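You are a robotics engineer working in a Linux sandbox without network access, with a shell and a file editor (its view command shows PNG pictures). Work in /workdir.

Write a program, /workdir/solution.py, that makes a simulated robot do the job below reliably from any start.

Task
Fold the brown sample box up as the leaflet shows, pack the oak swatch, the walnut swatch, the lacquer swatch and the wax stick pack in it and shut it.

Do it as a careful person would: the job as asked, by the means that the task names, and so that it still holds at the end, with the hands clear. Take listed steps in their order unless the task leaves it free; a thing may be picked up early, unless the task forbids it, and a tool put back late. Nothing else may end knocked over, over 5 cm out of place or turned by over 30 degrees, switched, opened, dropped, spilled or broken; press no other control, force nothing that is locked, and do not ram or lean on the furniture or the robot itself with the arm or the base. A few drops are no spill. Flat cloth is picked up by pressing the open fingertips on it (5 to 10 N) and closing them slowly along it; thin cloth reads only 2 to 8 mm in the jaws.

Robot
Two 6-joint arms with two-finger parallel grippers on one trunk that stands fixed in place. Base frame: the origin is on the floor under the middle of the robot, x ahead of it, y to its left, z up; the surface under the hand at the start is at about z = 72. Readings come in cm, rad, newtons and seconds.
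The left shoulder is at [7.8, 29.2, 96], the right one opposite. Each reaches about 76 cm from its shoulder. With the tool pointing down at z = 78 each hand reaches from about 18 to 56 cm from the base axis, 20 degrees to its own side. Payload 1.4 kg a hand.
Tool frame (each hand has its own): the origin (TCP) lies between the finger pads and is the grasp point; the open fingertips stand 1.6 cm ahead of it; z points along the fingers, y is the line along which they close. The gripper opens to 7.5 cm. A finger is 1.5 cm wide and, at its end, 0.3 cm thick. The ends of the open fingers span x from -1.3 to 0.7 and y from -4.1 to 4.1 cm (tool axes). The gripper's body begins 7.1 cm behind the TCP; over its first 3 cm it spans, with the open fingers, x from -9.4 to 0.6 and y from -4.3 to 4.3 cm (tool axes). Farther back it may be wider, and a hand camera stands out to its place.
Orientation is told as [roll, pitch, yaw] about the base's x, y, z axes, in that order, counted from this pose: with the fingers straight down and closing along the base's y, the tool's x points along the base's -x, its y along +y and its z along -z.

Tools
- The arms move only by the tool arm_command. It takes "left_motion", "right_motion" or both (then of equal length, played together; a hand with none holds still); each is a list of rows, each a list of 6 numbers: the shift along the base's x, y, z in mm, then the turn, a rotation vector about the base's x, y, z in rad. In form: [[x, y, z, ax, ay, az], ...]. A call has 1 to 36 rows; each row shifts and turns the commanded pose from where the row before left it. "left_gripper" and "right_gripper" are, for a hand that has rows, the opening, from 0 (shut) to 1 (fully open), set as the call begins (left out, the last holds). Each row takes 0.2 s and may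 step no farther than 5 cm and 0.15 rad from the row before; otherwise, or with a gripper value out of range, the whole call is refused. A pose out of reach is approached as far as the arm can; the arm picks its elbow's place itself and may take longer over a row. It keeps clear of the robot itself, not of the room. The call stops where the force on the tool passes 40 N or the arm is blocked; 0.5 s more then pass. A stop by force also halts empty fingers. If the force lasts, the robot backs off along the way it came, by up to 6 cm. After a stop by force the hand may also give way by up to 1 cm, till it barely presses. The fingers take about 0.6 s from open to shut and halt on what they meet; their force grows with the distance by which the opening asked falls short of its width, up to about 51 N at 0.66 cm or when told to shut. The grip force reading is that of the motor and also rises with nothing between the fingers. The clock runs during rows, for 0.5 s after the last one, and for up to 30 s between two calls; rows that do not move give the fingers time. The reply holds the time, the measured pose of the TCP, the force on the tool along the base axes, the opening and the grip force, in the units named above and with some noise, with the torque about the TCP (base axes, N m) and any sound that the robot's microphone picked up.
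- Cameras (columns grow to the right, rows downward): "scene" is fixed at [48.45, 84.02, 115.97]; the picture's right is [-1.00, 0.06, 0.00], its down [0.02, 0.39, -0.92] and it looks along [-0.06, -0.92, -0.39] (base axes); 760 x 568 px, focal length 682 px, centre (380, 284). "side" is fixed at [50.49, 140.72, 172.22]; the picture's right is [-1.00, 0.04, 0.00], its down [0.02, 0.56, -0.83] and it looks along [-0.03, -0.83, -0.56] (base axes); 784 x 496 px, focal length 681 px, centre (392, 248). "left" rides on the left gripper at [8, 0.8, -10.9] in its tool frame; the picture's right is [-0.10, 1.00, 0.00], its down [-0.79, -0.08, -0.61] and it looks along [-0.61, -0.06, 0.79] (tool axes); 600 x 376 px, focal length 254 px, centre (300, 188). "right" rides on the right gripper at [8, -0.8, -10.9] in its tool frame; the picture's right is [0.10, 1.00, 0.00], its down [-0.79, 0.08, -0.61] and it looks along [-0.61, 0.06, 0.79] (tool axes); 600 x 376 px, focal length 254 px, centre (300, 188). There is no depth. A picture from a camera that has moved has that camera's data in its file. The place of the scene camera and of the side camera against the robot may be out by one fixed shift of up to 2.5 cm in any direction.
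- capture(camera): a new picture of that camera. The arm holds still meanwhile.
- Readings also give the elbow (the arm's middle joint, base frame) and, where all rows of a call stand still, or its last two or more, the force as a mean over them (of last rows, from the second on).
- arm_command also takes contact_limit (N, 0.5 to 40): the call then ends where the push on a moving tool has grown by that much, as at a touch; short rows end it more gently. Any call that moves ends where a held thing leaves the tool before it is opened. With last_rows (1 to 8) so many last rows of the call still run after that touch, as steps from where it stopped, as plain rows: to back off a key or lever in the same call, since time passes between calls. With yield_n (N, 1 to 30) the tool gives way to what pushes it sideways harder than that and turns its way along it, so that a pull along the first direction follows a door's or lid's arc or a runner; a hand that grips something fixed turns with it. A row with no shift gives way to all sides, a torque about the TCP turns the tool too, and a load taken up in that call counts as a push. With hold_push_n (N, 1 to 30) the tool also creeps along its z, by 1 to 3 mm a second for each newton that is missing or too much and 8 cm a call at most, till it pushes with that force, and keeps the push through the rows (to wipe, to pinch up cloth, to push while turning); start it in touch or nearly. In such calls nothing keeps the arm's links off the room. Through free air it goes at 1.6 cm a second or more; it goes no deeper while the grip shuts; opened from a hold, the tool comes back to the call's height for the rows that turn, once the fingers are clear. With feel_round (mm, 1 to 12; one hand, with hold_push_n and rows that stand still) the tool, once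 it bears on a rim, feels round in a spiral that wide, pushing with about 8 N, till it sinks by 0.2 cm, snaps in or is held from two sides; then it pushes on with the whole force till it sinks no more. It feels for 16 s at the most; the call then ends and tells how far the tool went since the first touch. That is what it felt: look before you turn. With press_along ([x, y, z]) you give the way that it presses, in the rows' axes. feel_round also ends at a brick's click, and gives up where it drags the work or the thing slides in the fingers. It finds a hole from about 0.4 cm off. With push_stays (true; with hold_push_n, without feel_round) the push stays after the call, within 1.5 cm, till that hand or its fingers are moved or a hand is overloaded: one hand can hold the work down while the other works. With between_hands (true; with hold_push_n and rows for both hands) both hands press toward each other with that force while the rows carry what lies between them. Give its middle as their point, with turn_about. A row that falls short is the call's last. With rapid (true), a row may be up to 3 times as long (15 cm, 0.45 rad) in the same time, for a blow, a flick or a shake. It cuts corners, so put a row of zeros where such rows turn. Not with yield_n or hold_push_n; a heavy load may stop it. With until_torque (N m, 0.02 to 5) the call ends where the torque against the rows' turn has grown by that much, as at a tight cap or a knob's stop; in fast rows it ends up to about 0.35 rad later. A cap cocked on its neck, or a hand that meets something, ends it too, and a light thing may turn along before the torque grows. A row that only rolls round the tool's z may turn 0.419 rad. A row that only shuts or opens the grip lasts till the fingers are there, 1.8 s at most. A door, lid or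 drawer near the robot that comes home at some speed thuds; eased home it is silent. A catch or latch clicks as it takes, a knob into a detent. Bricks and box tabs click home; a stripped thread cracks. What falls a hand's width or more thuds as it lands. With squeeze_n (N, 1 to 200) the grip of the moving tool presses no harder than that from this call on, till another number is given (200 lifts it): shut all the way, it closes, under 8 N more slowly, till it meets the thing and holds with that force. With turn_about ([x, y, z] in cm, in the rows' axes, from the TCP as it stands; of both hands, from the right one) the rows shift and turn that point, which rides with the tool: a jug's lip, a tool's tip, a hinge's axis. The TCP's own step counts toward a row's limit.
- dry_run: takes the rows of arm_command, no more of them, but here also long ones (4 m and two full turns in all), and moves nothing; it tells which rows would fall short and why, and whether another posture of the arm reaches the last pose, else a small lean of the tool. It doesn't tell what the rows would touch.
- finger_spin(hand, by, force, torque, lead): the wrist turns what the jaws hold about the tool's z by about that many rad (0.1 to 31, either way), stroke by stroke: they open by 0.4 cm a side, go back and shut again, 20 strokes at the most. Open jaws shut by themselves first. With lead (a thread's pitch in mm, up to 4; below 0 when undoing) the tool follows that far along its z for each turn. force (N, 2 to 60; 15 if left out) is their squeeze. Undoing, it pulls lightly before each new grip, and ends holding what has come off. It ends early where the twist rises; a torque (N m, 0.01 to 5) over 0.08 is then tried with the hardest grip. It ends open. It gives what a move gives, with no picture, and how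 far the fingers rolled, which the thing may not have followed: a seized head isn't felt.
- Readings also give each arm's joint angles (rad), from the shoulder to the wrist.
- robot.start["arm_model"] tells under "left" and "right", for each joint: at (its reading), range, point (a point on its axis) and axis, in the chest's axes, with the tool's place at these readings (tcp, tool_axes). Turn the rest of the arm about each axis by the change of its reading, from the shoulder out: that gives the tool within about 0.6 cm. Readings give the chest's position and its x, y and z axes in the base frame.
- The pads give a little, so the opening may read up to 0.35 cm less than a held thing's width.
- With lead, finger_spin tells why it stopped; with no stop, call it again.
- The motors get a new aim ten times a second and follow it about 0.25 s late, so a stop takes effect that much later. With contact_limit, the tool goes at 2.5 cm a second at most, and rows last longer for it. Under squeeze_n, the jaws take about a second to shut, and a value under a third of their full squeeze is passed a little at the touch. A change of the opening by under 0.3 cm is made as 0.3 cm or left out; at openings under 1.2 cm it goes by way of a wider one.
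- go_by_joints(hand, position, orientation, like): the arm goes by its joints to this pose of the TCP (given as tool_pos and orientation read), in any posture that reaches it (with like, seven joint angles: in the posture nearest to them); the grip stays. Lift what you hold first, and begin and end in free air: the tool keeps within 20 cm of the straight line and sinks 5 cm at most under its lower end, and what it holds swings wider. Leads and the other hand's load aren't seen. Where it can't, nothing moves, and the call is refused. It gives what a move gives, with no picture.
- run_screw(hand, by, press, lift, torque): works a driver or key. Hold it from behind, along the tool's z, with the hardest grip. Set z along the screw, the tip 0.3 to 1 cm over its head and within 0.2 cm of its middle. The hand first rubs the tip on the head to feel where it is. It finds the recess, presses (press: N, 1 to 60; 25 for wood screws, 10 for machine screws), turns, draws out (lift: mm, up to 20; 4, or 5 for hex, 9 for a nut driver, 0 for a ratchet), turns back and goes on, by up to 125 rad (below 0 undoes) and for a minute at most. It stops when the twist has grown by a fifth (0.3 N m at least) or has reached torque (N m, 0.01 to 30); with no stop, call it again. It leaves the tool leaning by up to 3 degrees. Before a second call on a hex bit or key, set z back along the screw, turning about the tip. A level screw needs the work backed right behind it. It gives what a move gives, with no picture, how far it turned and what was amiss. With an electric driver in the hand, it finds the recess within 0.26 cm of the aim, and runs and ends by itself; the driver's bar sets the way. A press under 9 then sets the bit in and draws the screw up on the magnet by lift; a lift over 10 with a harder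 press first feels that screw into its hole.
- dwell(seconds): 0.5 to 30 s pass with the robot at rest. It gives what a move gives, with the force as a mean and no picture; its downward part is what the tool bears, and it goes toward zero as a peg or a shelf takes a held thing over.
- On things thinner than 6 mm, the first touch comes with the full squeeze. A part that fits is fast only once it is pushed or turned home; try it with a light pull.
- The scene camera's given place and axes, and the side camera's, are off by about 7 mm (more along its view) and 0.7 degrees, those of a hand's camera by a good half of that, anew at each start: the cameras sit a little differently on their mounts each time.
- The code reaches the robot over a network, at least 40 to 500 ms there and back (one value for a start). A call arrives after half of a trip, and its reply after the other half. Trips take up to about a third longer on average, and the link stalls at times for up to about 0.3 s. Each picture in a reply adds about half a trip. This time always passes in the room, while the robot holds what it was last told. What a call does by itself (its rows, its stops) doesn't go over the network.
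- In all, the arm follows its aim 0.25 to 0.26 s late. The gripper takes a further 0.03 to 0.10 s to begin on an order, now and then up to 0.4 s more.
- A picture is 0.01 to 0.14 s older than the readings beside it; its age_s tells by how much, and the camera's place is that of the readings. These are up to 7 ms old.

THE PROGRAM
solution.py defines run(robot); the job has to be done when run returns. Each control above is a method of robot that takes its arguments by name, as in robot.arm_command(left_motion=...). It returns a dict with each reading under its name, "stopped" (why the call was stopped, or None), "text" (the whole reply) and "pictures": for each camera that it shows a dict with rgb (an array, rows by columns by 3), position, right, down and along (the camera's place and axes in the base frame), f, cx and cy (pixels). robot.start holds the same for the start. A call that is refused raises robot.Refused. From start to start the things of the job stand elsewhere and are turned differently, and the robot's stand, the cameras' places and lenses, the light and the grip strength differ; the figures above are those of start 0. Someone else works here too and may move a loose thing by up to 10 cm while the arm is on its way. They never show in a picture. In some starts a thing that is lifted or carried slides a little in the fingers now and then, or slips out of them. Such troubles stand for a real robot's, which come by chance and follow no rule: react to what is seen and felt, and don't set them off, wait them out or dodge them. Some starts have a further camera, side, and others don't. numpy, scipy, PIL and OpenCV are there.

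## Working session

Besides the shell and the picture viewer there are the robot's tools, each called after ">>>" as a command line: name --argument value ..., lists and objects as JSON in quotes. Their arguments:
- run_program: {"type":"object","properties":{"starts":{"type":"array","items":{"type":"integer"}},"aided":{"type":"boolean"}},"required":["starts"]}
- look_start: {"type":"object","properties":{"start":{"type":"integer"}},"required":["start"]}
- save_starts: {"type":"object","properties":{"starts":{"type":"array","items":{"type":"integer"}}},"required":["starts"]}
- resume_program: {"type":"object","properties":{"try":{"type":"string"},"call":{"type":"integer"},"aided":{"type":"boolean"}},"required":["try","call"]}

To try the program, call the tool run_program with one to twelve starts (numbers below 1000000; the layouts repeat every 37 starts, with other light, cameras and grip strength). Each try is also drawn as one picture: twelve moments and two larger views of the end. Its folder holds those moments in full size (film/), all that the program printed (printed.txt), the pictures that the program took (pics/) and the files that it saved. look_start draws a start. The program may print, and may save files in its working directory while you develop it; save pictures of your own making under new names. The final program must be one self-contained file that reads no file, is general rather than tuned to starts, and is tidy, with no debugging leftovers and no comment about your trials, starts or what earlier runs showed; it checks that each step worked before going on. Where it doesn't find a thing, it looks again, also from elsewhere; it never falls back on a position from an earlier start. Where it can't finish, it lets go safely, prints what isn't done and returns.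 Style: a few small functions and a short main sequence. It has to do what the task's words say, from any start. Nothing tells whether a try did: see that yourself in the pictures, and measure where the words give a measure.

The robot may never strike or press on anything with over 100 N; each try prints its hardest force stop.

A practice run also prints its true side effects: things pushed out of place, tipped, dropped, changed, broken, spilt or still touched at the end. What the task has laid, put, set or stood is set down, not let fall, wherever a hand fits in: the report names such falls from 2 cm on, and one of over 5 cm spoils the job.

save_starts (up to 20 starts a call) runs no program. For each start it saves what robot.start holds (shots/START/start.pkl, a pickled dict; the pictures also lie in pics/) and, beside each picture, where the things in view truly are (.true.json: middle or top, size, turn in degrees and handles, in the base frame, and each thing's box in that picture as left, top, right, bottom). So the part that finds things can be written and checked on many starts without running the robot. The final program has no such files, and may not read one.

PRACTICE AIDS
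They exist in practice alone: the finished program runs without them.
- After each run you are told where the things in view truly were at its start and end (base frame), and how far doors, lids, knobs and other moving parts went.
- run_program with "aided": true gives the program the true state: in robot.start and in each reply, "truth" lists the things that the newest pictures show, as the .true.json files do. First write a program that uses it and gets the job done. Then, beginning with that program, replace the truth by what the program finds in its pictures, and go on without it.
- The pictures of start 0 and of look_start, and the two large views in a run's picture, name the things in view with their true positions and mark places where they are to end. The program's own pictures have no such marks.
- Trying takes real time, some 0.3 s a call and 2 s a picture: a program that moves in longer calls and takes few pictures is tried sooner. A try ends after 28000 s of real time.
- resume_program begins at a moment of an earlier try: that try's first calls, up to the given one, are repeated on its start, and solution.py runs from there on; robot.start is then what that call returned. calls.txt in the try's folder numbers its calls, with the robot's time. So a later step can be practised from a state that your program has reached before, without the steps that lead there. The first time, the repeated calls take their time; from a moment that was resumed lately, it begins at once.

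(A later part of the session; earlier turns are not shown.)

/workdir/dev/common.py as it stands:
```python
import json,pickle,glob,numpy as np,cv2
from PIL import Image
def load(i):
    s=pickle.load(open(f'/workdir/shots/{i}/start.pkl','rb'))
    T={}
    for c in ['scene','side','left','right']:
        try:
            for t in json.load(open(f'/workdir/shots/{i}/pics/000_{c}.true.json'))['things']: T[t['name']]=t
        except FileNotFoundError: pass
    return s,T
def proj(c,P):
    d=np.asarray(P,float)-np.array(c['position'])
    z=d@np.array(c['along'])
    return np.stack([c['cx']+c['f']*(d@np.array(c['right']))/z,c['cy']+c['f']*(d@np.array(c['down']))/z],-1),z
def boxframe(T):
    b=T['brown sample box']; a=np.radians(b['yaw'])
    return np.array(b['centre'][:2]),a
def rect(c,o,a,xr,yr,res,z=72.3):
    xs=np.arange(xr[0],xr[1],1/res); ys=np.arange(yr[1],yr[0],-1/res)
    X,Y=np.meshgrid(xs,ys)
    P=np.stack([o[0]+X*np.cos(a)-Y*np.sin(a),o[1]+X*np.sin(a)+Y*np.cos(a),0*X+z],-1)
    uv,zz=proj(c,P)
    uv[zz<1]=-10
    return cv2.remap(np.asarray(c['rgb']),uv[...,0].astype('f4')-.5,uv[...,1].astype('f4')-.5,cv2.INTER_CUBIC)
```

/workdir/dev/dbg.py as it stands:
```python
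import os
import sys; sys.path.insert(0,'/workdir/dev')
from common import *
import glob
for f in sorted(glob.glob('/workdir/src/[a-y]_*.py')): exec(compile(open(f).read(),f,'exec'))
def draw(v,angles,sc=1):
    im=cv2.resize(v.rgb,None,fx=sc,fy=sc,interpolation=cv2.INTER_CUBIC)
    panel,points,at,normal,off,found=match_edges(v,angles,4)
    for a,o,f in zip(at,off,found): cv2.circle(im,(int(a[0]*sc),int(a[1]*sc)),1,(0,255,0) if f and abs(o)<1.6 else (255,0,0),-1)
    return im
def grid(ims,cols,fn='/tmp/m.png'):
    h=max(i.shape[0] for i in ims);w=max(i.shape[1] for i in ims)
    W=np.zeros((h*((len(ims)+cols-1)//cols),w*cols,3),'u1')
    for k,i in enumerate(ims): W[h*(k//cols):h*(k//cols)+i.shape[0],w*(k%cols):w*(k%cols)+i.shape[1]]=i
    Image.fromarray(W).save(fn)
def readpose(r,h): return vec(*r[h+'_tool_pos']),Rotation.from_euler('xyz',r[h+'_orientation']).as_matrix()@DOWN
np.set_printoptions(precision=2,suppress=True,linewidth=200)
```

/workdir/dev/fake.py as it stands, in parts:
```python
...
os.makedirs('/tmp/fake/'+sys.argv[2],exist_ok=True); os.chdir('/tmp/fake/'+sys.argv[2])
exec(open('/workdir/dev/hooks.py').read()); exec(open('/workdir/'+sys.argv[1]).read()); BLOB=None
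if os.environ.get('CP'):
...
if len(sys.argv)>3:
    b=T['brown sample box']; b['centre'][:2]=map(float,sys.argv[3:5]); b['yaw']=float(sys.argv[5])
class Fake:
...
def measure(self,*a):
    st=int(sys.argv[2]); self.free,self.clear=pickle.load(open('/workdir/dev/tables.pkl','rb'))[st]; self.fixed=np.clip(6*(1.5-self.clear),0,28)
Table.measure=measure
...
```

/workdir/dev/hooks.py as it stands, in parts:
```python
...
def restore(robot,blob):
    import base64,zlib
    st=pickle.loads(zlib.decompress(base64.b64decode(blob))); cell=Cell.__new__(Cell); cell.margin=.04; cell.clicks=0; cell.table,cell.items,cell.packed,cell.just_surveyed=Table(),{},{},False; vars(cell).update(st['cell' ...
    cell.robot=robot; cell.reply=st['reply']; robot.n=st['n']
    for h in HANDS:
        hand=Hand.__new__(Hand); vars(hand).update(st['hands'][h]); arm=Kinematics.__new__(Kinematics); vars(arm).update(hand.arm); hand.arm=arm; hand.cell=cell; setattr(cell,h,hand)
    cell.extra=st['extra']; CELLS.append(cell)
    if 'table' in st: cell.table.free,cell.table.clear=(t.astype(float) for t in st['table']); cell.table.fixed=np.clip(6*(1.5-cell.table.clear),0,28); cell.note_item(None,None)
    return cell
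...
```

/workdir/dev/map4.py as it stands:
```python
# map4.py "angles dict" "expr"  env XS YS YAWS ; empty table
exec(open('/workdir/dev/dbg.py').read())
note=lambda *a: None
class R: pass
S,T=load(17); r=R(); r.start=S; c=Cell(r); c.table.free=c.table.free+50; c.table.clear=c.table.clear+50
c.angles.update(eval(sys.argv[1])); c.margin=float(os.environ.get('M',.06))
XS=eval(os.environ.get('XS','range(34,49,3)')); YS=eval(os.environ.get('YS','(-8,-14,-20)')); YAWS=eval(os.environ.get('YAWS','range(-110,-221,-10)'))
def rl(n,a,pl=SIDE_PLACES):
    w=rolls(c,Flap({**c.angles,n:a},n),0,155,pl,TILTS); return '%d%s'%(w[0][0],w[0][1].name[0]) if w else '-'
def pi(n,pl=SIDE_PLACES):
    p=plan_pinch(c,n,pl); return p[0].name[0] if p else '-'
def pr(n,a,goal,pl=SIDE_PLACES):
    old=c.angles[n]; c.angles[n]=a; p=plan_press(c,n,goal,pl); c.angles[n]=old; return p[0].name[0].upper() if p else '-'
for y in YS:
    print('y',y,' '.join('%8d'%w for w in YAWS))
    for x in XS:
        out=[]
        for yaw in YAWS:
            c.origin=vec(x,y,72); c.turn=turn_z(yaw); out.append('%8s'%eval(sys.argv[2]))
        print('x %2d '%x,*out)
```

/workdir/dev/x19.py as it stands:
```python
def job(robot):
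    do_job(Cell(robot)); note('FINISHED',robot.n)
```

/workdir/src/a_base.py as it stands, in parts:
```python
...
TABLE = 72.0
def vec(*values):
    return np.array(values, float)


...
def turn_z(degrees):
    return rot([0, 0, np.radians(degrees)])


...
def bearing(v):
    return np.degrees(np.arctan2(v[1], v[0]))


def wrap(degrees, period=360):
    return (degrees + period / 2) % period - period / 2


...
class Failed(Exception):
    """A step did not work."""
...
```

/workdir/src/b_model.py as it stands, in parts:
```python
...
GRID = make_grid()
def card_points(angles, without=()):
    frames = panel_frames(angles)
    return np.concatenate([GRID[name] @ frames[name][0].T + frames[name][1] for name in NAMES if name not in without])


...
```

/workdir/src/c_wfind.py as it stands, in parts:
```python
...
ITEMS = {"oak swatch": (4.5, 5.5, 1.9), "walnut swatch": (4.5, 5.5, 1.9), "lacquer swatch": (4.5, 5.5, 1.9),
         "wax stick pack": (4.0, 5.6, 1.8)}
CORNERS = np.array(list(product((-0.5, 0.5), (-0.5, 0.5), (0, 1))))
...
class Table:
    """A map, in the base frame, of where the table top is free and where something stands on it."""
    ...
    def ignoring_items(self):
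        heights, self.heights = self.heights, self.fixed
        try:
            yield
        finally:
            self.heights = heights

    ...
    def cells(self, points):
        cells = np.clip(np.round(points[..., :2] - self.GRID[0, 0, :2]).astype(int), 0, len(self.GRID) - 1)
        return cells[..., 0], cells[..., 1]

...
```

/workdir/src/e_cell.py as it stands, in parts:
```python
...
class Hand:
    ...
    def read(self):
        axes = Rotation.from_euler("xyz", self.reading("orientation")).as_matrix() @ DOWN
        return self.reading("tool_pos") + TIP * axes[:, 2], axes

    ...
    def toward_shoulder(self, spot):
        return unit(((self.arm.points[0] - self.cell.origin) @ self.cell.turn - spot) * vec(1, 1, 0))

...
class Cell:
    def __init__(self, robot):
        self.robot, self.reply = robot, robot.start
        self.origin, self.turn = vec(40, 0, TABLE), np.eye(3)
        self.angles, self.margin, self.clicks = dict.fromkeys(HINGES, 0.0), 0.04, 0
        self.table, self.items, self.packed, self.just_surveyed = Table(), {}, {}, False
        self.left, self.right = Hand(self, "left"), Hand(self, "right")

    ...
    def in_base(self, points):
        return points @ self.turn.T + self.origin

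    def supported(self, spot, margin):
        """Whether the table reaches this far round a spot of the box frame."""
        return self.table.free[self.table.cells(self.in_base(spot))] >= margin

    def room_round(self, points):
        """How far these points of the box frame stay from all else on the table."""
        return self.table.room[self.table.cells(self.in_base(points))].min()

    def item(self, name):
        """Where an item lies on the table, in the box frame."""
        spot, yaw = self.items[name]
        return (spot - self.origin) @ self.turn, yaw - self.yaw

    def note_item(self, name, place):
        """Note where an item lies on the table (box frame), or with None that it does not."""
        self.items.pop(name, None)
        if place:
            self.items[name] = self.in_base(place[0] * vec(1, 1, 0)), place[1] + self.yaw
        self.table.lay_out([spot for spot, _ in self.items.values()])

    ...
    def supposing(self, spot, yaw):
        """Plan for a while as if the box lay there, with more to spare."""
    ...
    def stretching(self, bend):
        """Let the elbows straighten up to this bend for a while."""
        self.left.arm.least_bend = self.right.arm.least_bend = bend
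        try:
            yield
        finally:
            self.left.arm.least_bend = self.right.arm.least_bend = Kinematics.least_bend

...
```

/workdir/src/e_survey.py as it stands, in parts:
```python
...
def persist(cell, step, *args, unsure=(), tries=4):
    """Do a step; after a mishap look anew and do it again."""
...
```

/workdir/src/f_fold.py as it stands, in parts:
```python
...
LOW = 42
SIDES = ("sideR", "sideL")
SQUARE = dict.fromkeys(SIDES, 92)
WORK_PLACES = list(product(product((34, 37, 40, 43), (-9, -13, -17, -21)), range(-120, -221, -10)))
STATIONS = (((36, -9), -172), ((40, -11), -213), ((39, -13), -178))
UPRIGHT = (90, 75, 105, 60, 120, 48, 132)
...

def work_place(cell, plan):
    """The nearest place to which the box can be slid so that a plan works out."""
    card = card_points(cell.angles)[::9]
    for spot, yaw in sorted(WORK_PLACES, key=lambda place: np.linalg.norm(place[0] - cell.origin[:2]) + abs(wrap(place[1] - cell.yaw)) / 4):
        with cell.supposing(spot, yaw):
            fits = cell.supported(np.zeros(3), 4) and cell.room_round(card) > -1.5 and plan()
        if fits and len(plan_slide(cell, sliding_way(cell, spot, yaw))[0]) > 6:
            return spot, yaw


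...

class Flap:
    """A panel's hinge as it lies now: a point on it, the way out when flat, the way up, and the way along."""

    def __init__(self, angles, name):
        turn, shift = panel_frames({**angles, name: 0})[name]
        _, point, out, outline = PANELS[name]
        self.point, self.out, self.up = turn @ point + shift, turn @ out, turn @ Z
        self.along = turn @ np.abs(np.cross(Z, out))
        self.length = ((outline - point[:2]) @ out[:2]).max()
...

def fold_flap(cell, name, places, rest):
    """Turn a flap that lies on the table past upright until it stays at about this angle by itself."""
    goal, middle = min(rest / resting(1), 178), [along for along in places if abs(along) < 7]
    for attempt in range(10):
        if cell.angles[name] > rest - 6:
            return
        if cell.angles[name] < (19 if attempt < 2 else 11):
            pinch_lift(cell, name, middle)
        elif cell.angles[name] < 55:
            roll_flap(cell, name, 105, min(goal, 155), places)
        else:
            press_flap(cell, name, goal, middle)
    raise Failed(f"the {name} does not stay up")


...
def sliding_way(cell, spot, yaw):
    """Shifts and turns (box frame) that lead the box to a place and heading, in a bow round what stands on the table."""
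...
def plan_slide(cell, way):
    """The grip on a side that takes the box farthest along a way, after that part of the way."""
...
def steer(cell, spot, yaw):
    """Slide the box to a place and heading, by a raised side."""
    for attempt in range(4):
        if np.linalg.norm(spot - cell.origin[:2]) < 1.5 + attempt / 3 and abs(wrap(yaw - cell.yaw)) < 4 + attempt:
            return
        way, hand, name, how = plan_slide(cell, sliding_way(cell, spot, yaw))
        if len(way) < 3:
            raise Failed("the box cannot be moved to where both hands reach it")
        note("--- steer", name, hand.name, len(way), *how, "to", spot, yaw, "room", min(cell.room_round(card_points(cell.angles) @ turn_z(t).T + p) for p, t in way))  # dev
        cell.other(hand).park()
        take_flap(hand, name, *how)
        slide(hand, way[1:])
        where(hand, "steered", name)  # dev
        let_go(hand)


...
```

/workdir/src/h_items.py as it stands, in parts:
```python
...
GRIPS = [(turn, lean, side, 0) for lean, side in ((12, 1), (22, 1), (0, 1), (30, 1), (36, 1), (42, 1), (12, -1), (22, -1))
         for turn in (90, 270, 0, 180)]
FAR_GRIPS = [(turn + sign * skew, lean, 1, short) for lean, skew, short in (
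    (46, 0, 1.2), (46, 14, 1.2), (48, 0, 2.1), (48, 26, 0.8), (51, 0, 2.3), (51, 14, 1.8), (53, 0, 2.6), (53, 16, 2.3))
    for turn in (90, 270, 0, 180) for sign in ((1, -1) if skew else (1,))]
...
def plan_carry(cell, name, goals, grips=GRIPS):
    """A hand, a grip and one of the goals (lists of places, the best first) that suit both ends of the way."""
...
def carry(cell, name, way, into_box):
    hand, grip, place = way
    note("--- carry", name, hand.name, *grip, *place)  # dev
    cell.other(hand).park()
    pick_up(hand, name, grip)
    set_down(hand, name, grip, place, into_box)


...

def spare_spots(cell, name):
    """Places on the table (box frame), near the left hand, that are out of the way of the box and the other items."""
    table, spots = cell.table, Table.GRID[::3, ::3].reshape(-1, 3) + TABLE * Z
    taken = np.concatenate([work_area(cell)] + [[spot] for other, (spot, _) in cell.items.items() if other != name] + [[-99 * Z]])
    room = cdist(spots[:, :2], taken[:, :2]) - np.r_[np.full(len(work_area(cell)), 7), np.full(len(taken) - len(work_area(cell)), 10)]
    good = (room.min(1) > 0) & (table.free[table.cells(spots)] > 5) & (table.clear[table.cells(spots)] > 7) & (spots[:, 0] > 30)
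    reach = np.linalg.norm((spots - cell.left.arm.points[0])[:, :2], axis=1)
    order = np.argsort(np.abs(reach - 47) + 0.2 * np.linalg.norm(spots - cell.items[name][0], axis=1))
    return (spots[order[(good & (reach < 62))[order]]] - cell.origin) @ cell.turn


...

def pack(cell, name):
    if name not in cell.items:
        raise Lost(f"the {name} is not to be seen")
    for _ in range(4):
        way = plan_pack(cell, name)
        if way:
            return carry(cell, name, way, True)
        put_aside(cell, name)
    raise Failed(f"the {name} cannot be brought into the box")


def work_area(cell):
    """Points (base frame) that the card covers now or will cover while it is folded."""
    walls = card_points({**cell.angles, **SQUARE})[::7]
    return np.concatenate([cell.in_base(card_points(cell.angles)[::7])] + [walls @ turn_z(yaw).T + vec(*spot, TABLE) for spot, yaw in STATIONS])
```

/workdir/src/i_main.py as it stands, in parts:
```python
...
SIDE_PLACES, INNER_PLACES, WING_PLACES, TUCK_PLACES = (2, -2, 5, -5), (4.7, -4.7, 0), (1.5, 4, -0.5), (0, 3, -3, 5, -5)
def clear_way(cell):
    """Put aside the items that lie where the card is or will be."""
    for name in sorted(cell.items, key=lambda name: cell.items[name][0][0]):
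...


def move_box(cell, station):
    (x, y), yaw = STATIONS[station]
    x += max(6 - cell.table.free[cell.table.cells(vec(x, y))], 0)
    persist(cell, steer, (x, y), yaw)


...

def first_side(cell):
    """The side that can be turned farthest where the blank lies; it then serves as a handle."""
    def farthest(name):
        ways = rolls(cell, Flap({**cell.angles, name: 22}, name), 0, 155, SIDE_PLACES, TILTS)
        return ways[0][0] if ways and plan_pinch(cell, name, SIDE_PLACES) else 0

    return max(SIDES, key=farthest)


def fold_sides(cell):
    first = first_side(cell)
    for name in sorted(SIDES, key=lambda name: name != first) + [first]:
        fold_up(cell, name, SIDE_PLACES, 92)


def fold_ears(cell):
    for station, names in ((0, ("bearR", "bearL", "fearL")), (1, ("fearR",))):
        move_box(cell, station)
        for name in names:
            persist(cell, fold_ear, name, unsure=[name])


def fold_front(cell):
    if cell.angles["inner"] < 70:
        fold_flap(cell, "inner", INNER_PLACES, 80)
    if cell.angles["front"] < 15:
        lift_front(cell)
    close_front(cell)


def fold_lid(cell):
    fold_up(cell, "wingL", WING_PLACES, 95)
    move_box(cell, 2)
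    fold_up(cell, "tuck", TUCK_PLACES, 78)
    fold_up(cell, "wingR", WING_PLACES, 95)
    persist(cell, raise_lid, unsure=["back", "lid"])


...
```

```bash
cd /workdir && for s in 16 33 3 14; do echo == $s; head -${N:-22} /tmp/fake/out$s.txt | cut -c1-150; done; python3 dev/map4.py "dict(sideR=92,sideL=92,bearR=88,bearL=88,fearR=88,fearL=88)" "pi('inner',INNER_PLACES)+rl('inner',19,INNER_PLACES)+'/'+rl('inner',13,INNER_PLACES)" 
```

```text
== 16
--- carry wax stick pack left 270 42 1 0 [-19.12,-21.04,0.0] -294.33
--- pinch sideL right 2 -1
!!! FAILED 20 fold_flap sideL (2, -2, 5, -5) 92 the hands cannot reach the sideL
!!! FAILED 22 fold_flap sideL (2, -2, 5, -5) 92 the hands cannot reach the sideL
UNREACH right [48.44,-3.24,91.84]
!!! FAILED 24 fold_flap sideL (2, -2, 5, -5) 92 the hands cannot reach the sideL
UNREACH right [48.44,-3.24,91.84]
UNREACH right [48.79,-3.15,97.83]
!!! FAILED 26 fold_flap sideL (2, -2, 5, -5) 92 the hands cannot reach the sideL
_main.py", line 22, in fold_up
    persist(cell, fold_flap, name, places, rest, unsure=[name])
    ~~~~~~~^^^^^^^^^^^^^^^^^^^^^^^^^^^^^^^^^^^^^^^^^^^^^^^^^^^^
  File "/workdir/src/e_survey.py", line 67, in persist
    return step(cell, *args)
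  File "/workdir/src/f_fold.py", line 304, in fold_flap
    roll_flap(cell, name, 105, min(goal, 155), places)
    ~~~~~~~~~^^^^^^^^^^^^^^^^^^^^^^^^^^^^^^^^^^^^^^^^^
  File "/workdir/src/f_fold.py", line 229, in roll_flap
    limit, hand, how, hold = arrange(cell, [partial(plan_roll, cell, name, least, goal, places, tilts, spots) for least in (enough, 0)], name)
                             ~~~~~~~^^^^^^^^^^^^^^^^^^^^^^^^^^^^^^^^^^^^^^^^^^^^^^^^^^^^^^^^^^^^^^^^^^^^^^^^^^^^^^^^^^^^^^^^^^^^^^^^^^^^^^^^^^
  File "/workdir/src/f_fold.py", line 36, in arrange
    raise Failed(f"the hands cannot reach the {what}")
== 33
--- carry oak swatch left 180 12 1 0 [-50.92,-20.34,0.0] -241.01
--- pinch sideR right 2 -1
--- roll sideR 155.0 right 2 -30 -1
--- pinch sideL right -2 -1
--- roll sideL 133.54 right 2 -52 -1
--- press sideL right 155.93 2 -1
--- steer sideL right 11 -3 0 -1 to (36, -9) -172 room 1.0
--- arrange bearR (37, -9) -170
--- arrange bearR (37, -9) -170
--- roll bearR 56.25 right 0.0 48 1 [-5.0,-5.0,0.3] 12 0 0
--- arrange bearR (37, -9) -170
--- arrange bearR (37, -9) -170
--- arrange bearR (37, -9) -170
--- arrange bearR (37, -9) -170
!!! FAILED 84 fold_ear bearR the hands cannot reach the bearR
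--- arrange bearR (37, -9) -170
--- arrange bearR (37, -9) -170
--- arrange bearR (37, -9) -170
--- arrange bearR (37, -9) -170
!!! FAILED 86 fold_ear bearR the hands cannot reach the bearR
--- arrange bearR (37, -9) -170
--- arrange bearR (37, -9) -170
== 3
--- pinch sideR right 2 -1
--- roll sideR 133.54 right 2 52 1
  hazards right 2
--- press sideR right 155.93 2 1
--- pinch sideL right 2 1
--- arrange sideL (40, -13) -150
--- steer sideR right 11 3 0 -1 to (40, -13) -150 room 2.1
--- roll sideL 146.42 left -2 -42 -1
--- steer sideR right 11 3 0 -1 to (36, -9) -172 room 5.25
--- roll bearR 150.0 right 0.0 90 1 [-5.0,-10.0,0.3] 12 0 45
--- roll bearL 150.0 right 0.0 75 -1 [0.0,-10.0,0.3] 26 0 85
--- roll fearL 150.0 left 0.0 75 -1 [5.0,10.0,0.3] 12 0 -85
--- steer sideR right 11 3 0 1 to (40, -11) -213 room 1.44
--- roll fearR 150.0 left 0.0 105 1 [-5.0,10.0,0.3] 12 0 -45
--- pinch inner right 4.7 -1
--- roll inner 125.14 left 4.7 30 1
!!! FAILED 154 fold_front the hands cannot reach the inner
--- lift front left 0 15 1 [0.0,3.5,0.3] 26 0 -85
--- close front 2 35 1 [0.0,4.0,0.3] 26 0 -85 -4.5 24 135 65
--- pinch wingL right -0.5 1
--- roll wingL 155.0 right -0.5 0 1
--- steer sideR right 11 3 0 1 to (39, -13) -178 room 3.76
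== 14
--- carry wax stick pack left 180 42 1 0 [-42.93,3.12,0.0] -243.71
--- pinch sideL right 2 1
--- roll sideL 112.08 left -2 -30 -1
--- press sideL right 155.93 2 1
--- arrange sideR (34, -9) -130
--- steer sideL right 11 3 0 -1 to (34, -9) -130 room -1.41
--- pinch sideR right 5 -1
--- roll sideR 124.96 right 5 15 -1
--- press sideR right 155.93 2 1
--- steer sideR right 11 3 0 -1 to (36, -9) -172 room -1.41
--- roll bearR 150.0 right 0.0 90 1 [-5.0,-10.0,0.3] 12 0 45
--- roll bearL 150.0 right 0.0 75 -1 [0.0,-10.0,0.3] 30 -35 85
--- arrange fearL (34, -9) -170
--- steer sideR right 11 3 0 -1 to (34, -9) -170 room -1.0
--- roll fearL 143.75 left 0.0 75 -1 [0.0,10.0,0.3] 30 35 -85
--- steer sideR right 11 3 0 1 to (40, -11) -213 room -1.0
--- arrange fearR (40, -13) -210
--- steer sideR right 11 3 0 1 to (40, -13) -210 room 2.11
--- roll fearR 150.0 left 0.0 105 1 [-5.0,10.0,0.3] 12 0 -45
--- pinch inner right 4.7 -1
--- roll inner 132.11 left 0 30 1
--- arrange front wall (40, -13) -220
y -8     -110     -120     -130     -140     -150     -160     -170     -180     -190     -200     -210     -220
x 34      --/-     --/-     --/-  r116l/- r116l/114l r116l/114l r129l/128l r129l/132l r133l/132l r137l/137l r146l/146l r146l/146l
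x 37      --/-     r-/-  r116l/- r116l/110l r116l/114l r124l/123l r129l/128l r129l/132l r129l/132l r133l/132l r142l/141l l146l/132l
x 40      r-/- r120l/119l r116l/114l r112l/114l r129r/128r r124r/123r r129l/128l r129l/132l l129l/132l r129l/132l l133l/132l l129l/132l
x 43   r120l/- r120l/119l r124r/114l r129r/128r r129r/128r r124r/123r r124l/123l -129l/128l -129l/132l -129l/132l -129l/132l -129l/132l
x 46  r120l/119l r124r/128r r146r/128r r146r/146r r129r/132r r124r/123r -124l/123l -124l/123l -129l/132l -129l/132l -129l/132l -124l/123l
y -14     -110     -120     -130     -140     -150     -160     -170     -180     -190     -200     -210     -220
x 34      --/-     --/-     --/- -112l/110l r107l/110l r112l/110l r129r/123r r124l/123l r129l/132l r129l/132l r129l/132l r129l/132l
x 37      --/-     r-/- r116l/114l r107l/110l r107l/110l r129r/128r r129r/123r r124r/123l r129l/128l r129l/132l r129l/132l r129l/132l
x 40      r-/- r120l/119l r112l/110l r124r/105l r129r/128r r146r/128r r129r/132r r124l/123l r124l/123l r129l/132l r129l/132l r129l/132l
x 43  r120l/119l r116l/114l r124r/123r r133r/128r r146r/146r r129r/132r r129r/123r r120l/123r r124l/123l -124l/128l r129l/132l -129l/123l
x 46  r120r/119l r124r/128r r146r/132r r146r/146r r146r/146r r129r/132r r124r/123r r120r/123l -124l/123l -124l/123l -129l/128l -124l/123l
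y -20     -110     -120     -130     -140     -150     -160     -170     -180     -190     -200     -210     -220
x 34      --/-     --/-     --/- -107l/105l r103l/101l r103l/101l r129r/128r r146r/132r r129r/123r r124l/123l r124l/128l r129l/132l
x 37      --/-     --/- r107l/110l r103l/101l r124r/123r r133r/128r r146r/146r r129r/132r r124r/123r r124l/123l r124l/123l r129l/132l
x 40      r-/- r112l/114l r103l/105l r124r/123r r133r/128r r146r/146r r146r/146r r129r/132r r124r/123r r124l/123l r124l/123l r124l/123l
x 43  r120l/119l r107l/105l r124r/123r r133r/128r r146r/146r r146r/146r r146r/132r r129r/123r r120r/123r r120l/123l r124l/123l r124l/123l
x 46  r124r/114r r124r/128r r146r/132r r146r/146r r146r/146r r146r/146r r129r/132r r124r/123r r120r/119l -120l/123l -120l/123l -120l/119l
```

```bash
cd /workdir && cat > dev/spare.py <<'EOF'
exec(open('/workdir/dev/dbg.py').read())
note=lambda *a: None
TB=pickle.load(open('/workdir/dev/tables.pkl','rb')); ims=[]
class R: pass
for st in map(int,sys.argv[1:]):
    S,T=load(st); r=R(); r.start=S; c=Cell(r); b=T['brown sample box']; c.origin=vec(*b['centre'][:2],72); c.turn=turn_z(b['yaw'])
    free,clear=c.table.free,c.table.clear=TB[st]; c.table.fixed=np.clip(6*(1.5-c.table.clear),0,28)
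    for n in ITEMS: c.items[n]=vec(*T[n]['centre'][:2],72),T[n]['yaw']
    c.note_item(None,None); k=4
    im=np.zeros(free.shape+(3,),'u1'); im[free>0]=200; im[clear<0]=(90,0,0)
    im=cv2.resize(im,None,fx=k,fy=k,interpolation=0)
    def px(p): return (int((p[1]+75)*k),int((p[0]+30)*k))
    for p in work_area(c): cv2.circle(im,px(p),2,(160,110,50),-1)
    for n in ITEMS: cv2.fillPoly(im,[np.array([px(p) for p in CORNERS[[0,2,6,4]]*ITEMS[n]@turn_z(c.items[n][1]).T+c.items[n][0]])],(0,0,255))
    n=min(c.items,key=lambda n:cdist([c.items[n][0][:2]],work_area(c)[:,:2]).min())
    for p in c.in_base(spare_spots(c,n)): cv2.circle(im,px(p),2,(0,200,0),-1)
    for y in (30,-30): cv2.circle(im,px((6,y)),4,(0,255,0),-1); cv2.circle(im,px((6,y)),62*k,(0,255,255),1)
    im=im[::-1,::-1][35*k:118*k,25*k:150*k].copy(); cv2.putText(im,str(st),(2,14),0,.5,(255,255,0),1); ims.append(im)
grid(ims,3)
EOF
python3 dev/spare.py 4 5 19 25 30 16 33 23 32
```

```text
(no output)
```

View /tmp/m.png

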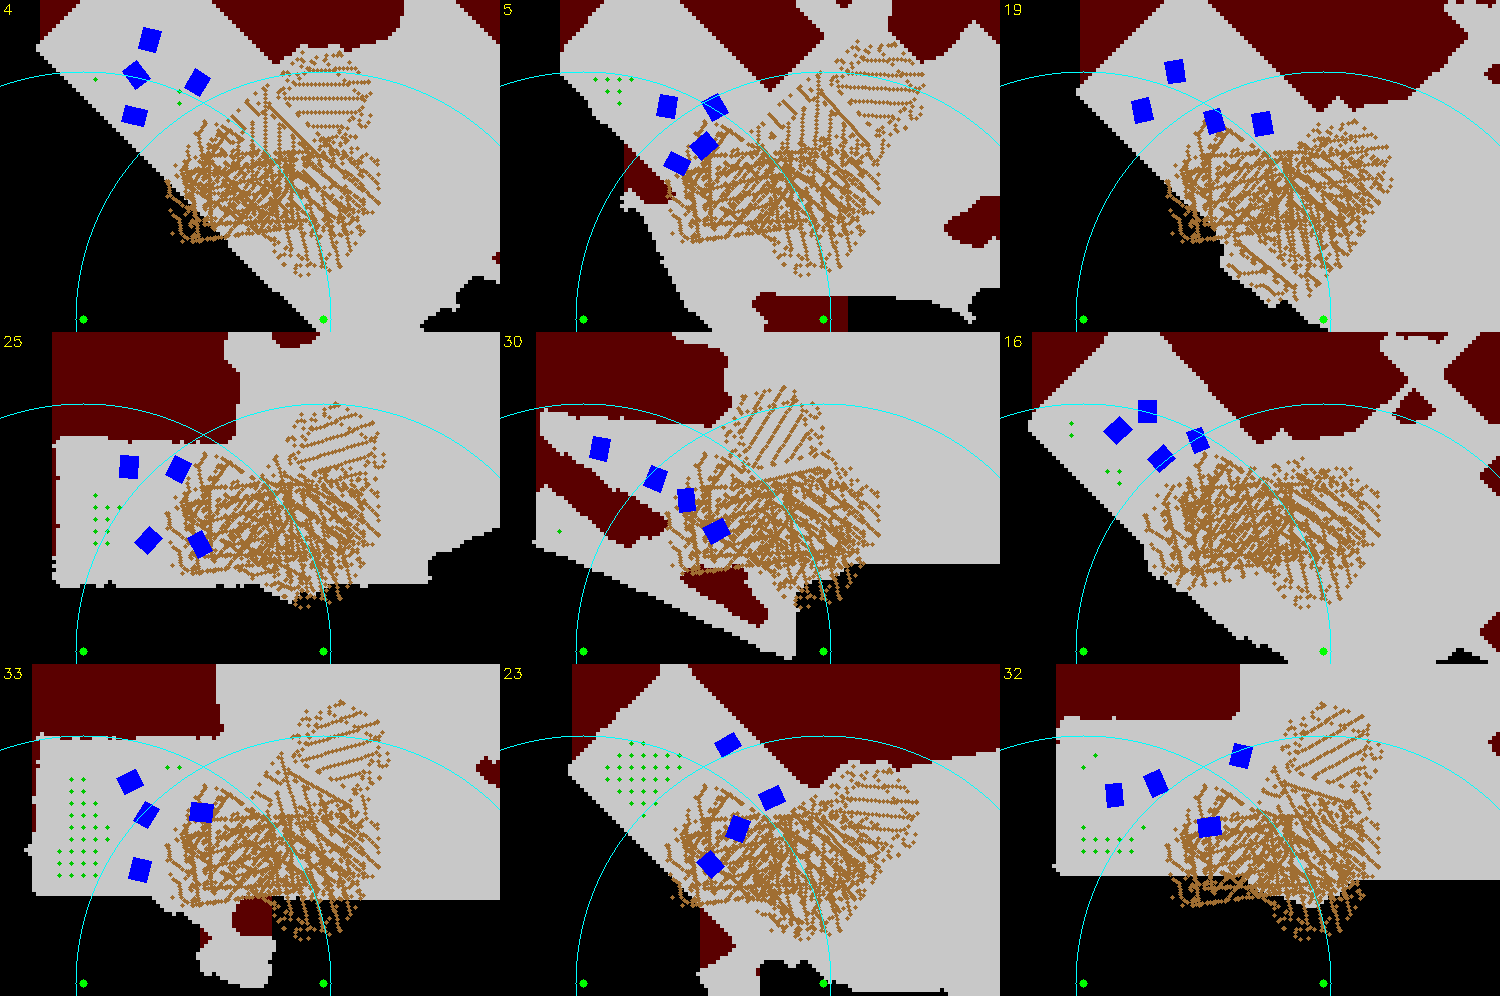

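```bash
cd /workdir && cat dev/mktables.py; python3 - <<'EOF'
p='src/f_fold.py'; s=open(p).read()
a=s.index('def work_place('); b=s.index('class Flap')
s=s[:a]+'''def distance_to(cell, place):
    """How far the box is from a place and heading; a quarter of a cm counts for a degree."""
    return np.linalg.norm(place[0] - cell.origin[:2]) + abs(wrap(place[1] - cell.yaw)) / 4


def work_place(cell, plan):
    """The nearest other place to which the box can be slid so that a plan works out."""
    card = card_points(cell.angles)[::9]
    for place in sorted(WORK_PLACES, key=partial(distance_to, cell)):
        if distance_to(cell, place) > 2.5 and max(cell.angles[side] for side in SIDES) > LOW:
            with cell.supposing(*place):
                fits = cell.supported(np.zeros(3), 4) and cell.room_round(card) > -1.5 and plan()
            if fits and len(plan_slide(cell, sliding_way(cell, *place))[0]) > 6:
                return place


def make_room(cell, plan):
    """Slide the box, or else put an item aside, so that a plan works out. Returns whether there was a way to."""
    place = work_place(cell, plan)
    if place:
        note("--- arrange", plan.func.__name__, *place)  # dev
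        steer(cell, *place)
        return True
    with cell.table.ignoring_items():
        hindered = cell.items and plan()
    if hindered:
        put_aside(cell, min(cell.items, key=lambda name: cdist([cell.item(name)[0]], card_points(cell.angles)).min()))
    return bool(hindered)


def arrange(cell, plans, what):
    """Plan a step, by the first of the ways to plan it that works out, if need be after making room for it."""
    for plan in plans:
        found = plan()
        for _ in range(3):
            if found or not make_room(cell, plan):
                break
            found = plan()
        if found:
            return found
    raise Failed(f"the hands cannot reach the {what}")


'''+s[b:]
s=s.replace('''        if np.linalg.norm(spot - cell.origin[:2]) < 1.5 + attempt / 3 and abs(wrap(yaw - cell.yaw)) < 4 + attempt:''','''        if distance_to(cell, (spot, yaw)) < 2.5 + attempt / 2:''')
s=s.replace("((39, -13), -178))","((40, -13), -170))")
s=s.replace('''def fold_flap(cell, name, places, rest):
    """Turn a flap that lies on the table past upright until it stays at about this angle by itself."""''','''def fold_flap(cell, name, places, least, rest):
    """Turn a flap that lies on the table past upright, so that it springs back to the angle rest, or to the least one."""''').replace("if cell.angles[name] > rest - 6:","if cell.angles[name] > least:")
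open(p,'w').write(s)

p='src/h_items.py'; s=open(p).read()
a=s.index('def spare_spots('); b=s.index('def pack(')
s=s[:a]+'''def work_area(cell):
    """Points (base frame) that the card covers now or will cover at the stations ahead."""
    walls = card_points({**cell.angles, **SQUARE})[::7]
    return np.concatenate([cell.in_base(card_points(cell.angles)[::7])] + [walls @ turn_z(yaw).T + vec(*spot, TABLE) for spot, yaw in cell.stations])


def spare_places(cell, name):
    """Places on the table, the best first, that are out of the way and easy to reach; each with the way to a shoulder."""
    table, spots, found = cell.table, Table.GRID[::3, ::3].reshape(-1, 3) + TABLE * Z, []
    others = [spot for other, (spot, _) in cell.items.items() if other != name] + [-999 * X]
    spots = spots[(table.free[table.cells(spots)] > 4.5) & (table.clear[table.cells(spots)] > 6) & (spots[:, 0] > 28)]
    room = np.minimum(cdist(spots[:, :2], work_area(cell)[:, :2]).min(1) - 7.5, cdist(spots, others).min(1) - 8.5)
    for hand in (cell.left, cell.right):
        reach = np.linalg.norm((spots - hand.arm.points[0])[:, :2], axis=1)
        cost = np.abs(reach - 47) + 0.2 * np.linalg.norm(spots - cell.items[name][0], axis=1) - 2 * np.minimum(room, 5)
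        found += [(cost[k], (spots[k] - cell.origin) @ cell.turn * vec(1, 1, 0), hand) for k in np.argsort(cost) if room[k] > 0 and reach[k] < 63][:25]
    return [(spot, bearing(hand.toward_shoulder(spot))) for _, spot, hand in sorted(found, key=lambda way: way[0])]


def put_aside(cell, name):
    """Move an item to where it is out of the way and easy to take; a far one is taken by its near end."""
    goals = [[place] for place in spare_places(cell, name)]
    for grips, bend in ((GRIPS, 0.55), (FAR_GRIPS, 0.7), (FAR_GRIPS, 0.5), (FAR_GRIPS, 0.3), (FAR_GRIPS, 0.1)):
        with cell.stretching(bend):
            way = plan_carry(cell, name, goals, grips)
        if way:
            with cell.stretching(0.1):
                return carry(cell, name, way, False)
    raise Failed(f"the {name} is out of reach")


'''+s[b:]
s=s[:s.rindex('def work_area(cell):')].rstrip()+'\n'
open(p,'w').write(s)
p='src/e_cell.py'; s=open(p).read()
s=s.replace("        self.left, self.right = Hand(","        self.stations = list(STATIONS)\n        self.left, self.right = Hand(")
open(p,'w').write(s)
p='dev/hooks.py'; s=open(p).read()
s=s.replace("cell.margin=.04;","cell.margin=.04; cell.stations=[];")
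open(p,'w').write(s)
p='src/i_main.py'; s=open(p).read()
a=s.index('def move_box'); b=s.index('def first_side')
s=s[:a]+'''def next_station(cell):
    clear_way(cell)
    (x, y), yaw = cell.stations.pop(0)
    persist(cell, steer, (x + max(6 - cell.table.free[cell.table.cells(vec(x, y))], 0), y), yaw)


def fold_up(cell, name, *how):
    persist(cell, fold_flap, name, *how, unsure=[name])


'''+s[b:]
s=s.replace('''    for station, names in ((0, ("bearR", "bearL", "fearL")), (1, ("fearR",))):
        move_box(cell, station)''','''    for names in (("bearR", "bearL", "fearL"), ("fearR",)):
        next_station(cell)''').replace("move_box(cell, 2)","next_station(cell)")
s=s.replace("SIDE_PLACES, 92)","SIDE_PLACES, 86, 92)").replace("WING_PLACES, 95)","WING_PLACES, 88, 95)").replace("TUCK_PLACES, 78)","TUCK_PLACES, 72, 78)")
s=s.replace('''    if cell.angles["inner"] < 70:
        fold_flap(cell, "inner", INNER_PLACES, 80)
''','''    fold_flap(cell, "inner", INNER_PLACES, 66, 84)
''')
open(p,'w').write(s)
EOF
time dev/dry x19.py 4 5 19 25 30 16 33 3 14 13 34 26
```

```text
exec(open('/workdir/dev/dbg.py').read())
A=dict.fromkeys(HINGES,0.); out={}
for i in range(37):
    s,T=load(i); o0=vec(40,0,72); b=T['brown sample box']; f=glob.glob('/workdir/runs/054_start%d/survey.pkl'%i)
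    views=[View(p).enter(vec(40,0,0),np.eye(3)) for p in pickle.load(open(f[0],'rb'))['views']] if f else [View(p).enter(o0,np.eye(3)) for k,p in s['pictures'].items()]
    spot,yaw,vs=find_box(views,A,45,range(0,360,5)); origin,turn=vec(*b['centre'][:2],72),turn_z(b['yaw'])
    cov=[card_points(A)]+[plane((vec(*T[n]['centre'])-origin)@turn,3.5,.7).reshape(-1,3) for n in ITEMS]
    tb=Table(); tb.measure(vs,origin,turn,np.concatenate(cov)); out[i]=tb.free,tb.clear
pickle.dump(out,open('/workdir/dev/tables.pkl','wb'))
ims=[]
for i,(f,c) in out.items():
    im=np.zeros((151,151,3),'u1'); im[f>0]=(170,190,210); im[c<0]=(120,40,40); im=np.ascontiguousarray(im[130:30:-1,125:10:-1]); cv2.putText(im,str(i),(3,14),0,.5,(255,255,0),2); ims.append(im)
grid(ims,13)
4  carry 2 steer 3 haz 1 unr 1 7.5s |  | FAILED 316 pack walnut swatch the walnut swatch is out of reach
5 FINISHED 478 carry 9 steer 7 haz 8 unr 2 61.0s | plan_pinch plan_roll plan_roll plan_close  | 
19 FINISHED 429 carry 7 steer 4 haz 1 unr 0 8.7s | plan_pinch  | 
25 FINISHED 405 carry 7 steer 3 haz 2 unr 0 8.7s |  | 
30 FINISHED 507 carry 7 steer 11 haz 7 unr 0 45.2s | plan_roll plan_roll plan_roll plan_roll plan_roll plan_lift plan_close plan_pinch  | 
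16 FINISHED 415 carry 6 steer 4 haz 2 unr 0 8.4s | plan_roll  | 
33 FINISHED 412 carry 5 steer 5 haz 2 unr 0 9.1s | plan_roll plan_roll  | 
3 FINISHED 400 carry 6 steer 4 haz 2 unr 0 8.4s | plan_roll  | 
14 FINISHED 493 carry 7 steer 9 haz 5 unr 0 16.1s | plan_pinch plan_roll plan_roll plan_lift plan_close plan_roll  | 
13 FINISHED 411 carry 7 steer 6 haz 4 unr 0 10.6s | plan_roll plan_close plan_pinch  | 
34 FINISHED 449 carry 7 steer 7 haz 6 unr 0 24.8s | plan_roll plan_roll plan_close plan_pinch  | 
26 FINISHED 476 carry 7 steer 8 haz 3 unr 0 12.5s | plan_pinch plan_roll plan_roll plan_roll plan_close  | 
real	1m58.251s
user	3m45.784s
sys	0m0.749s
```

```bash
cd /workdir
dev/mk2 dev/x19.py
```

```text
(no output)
```

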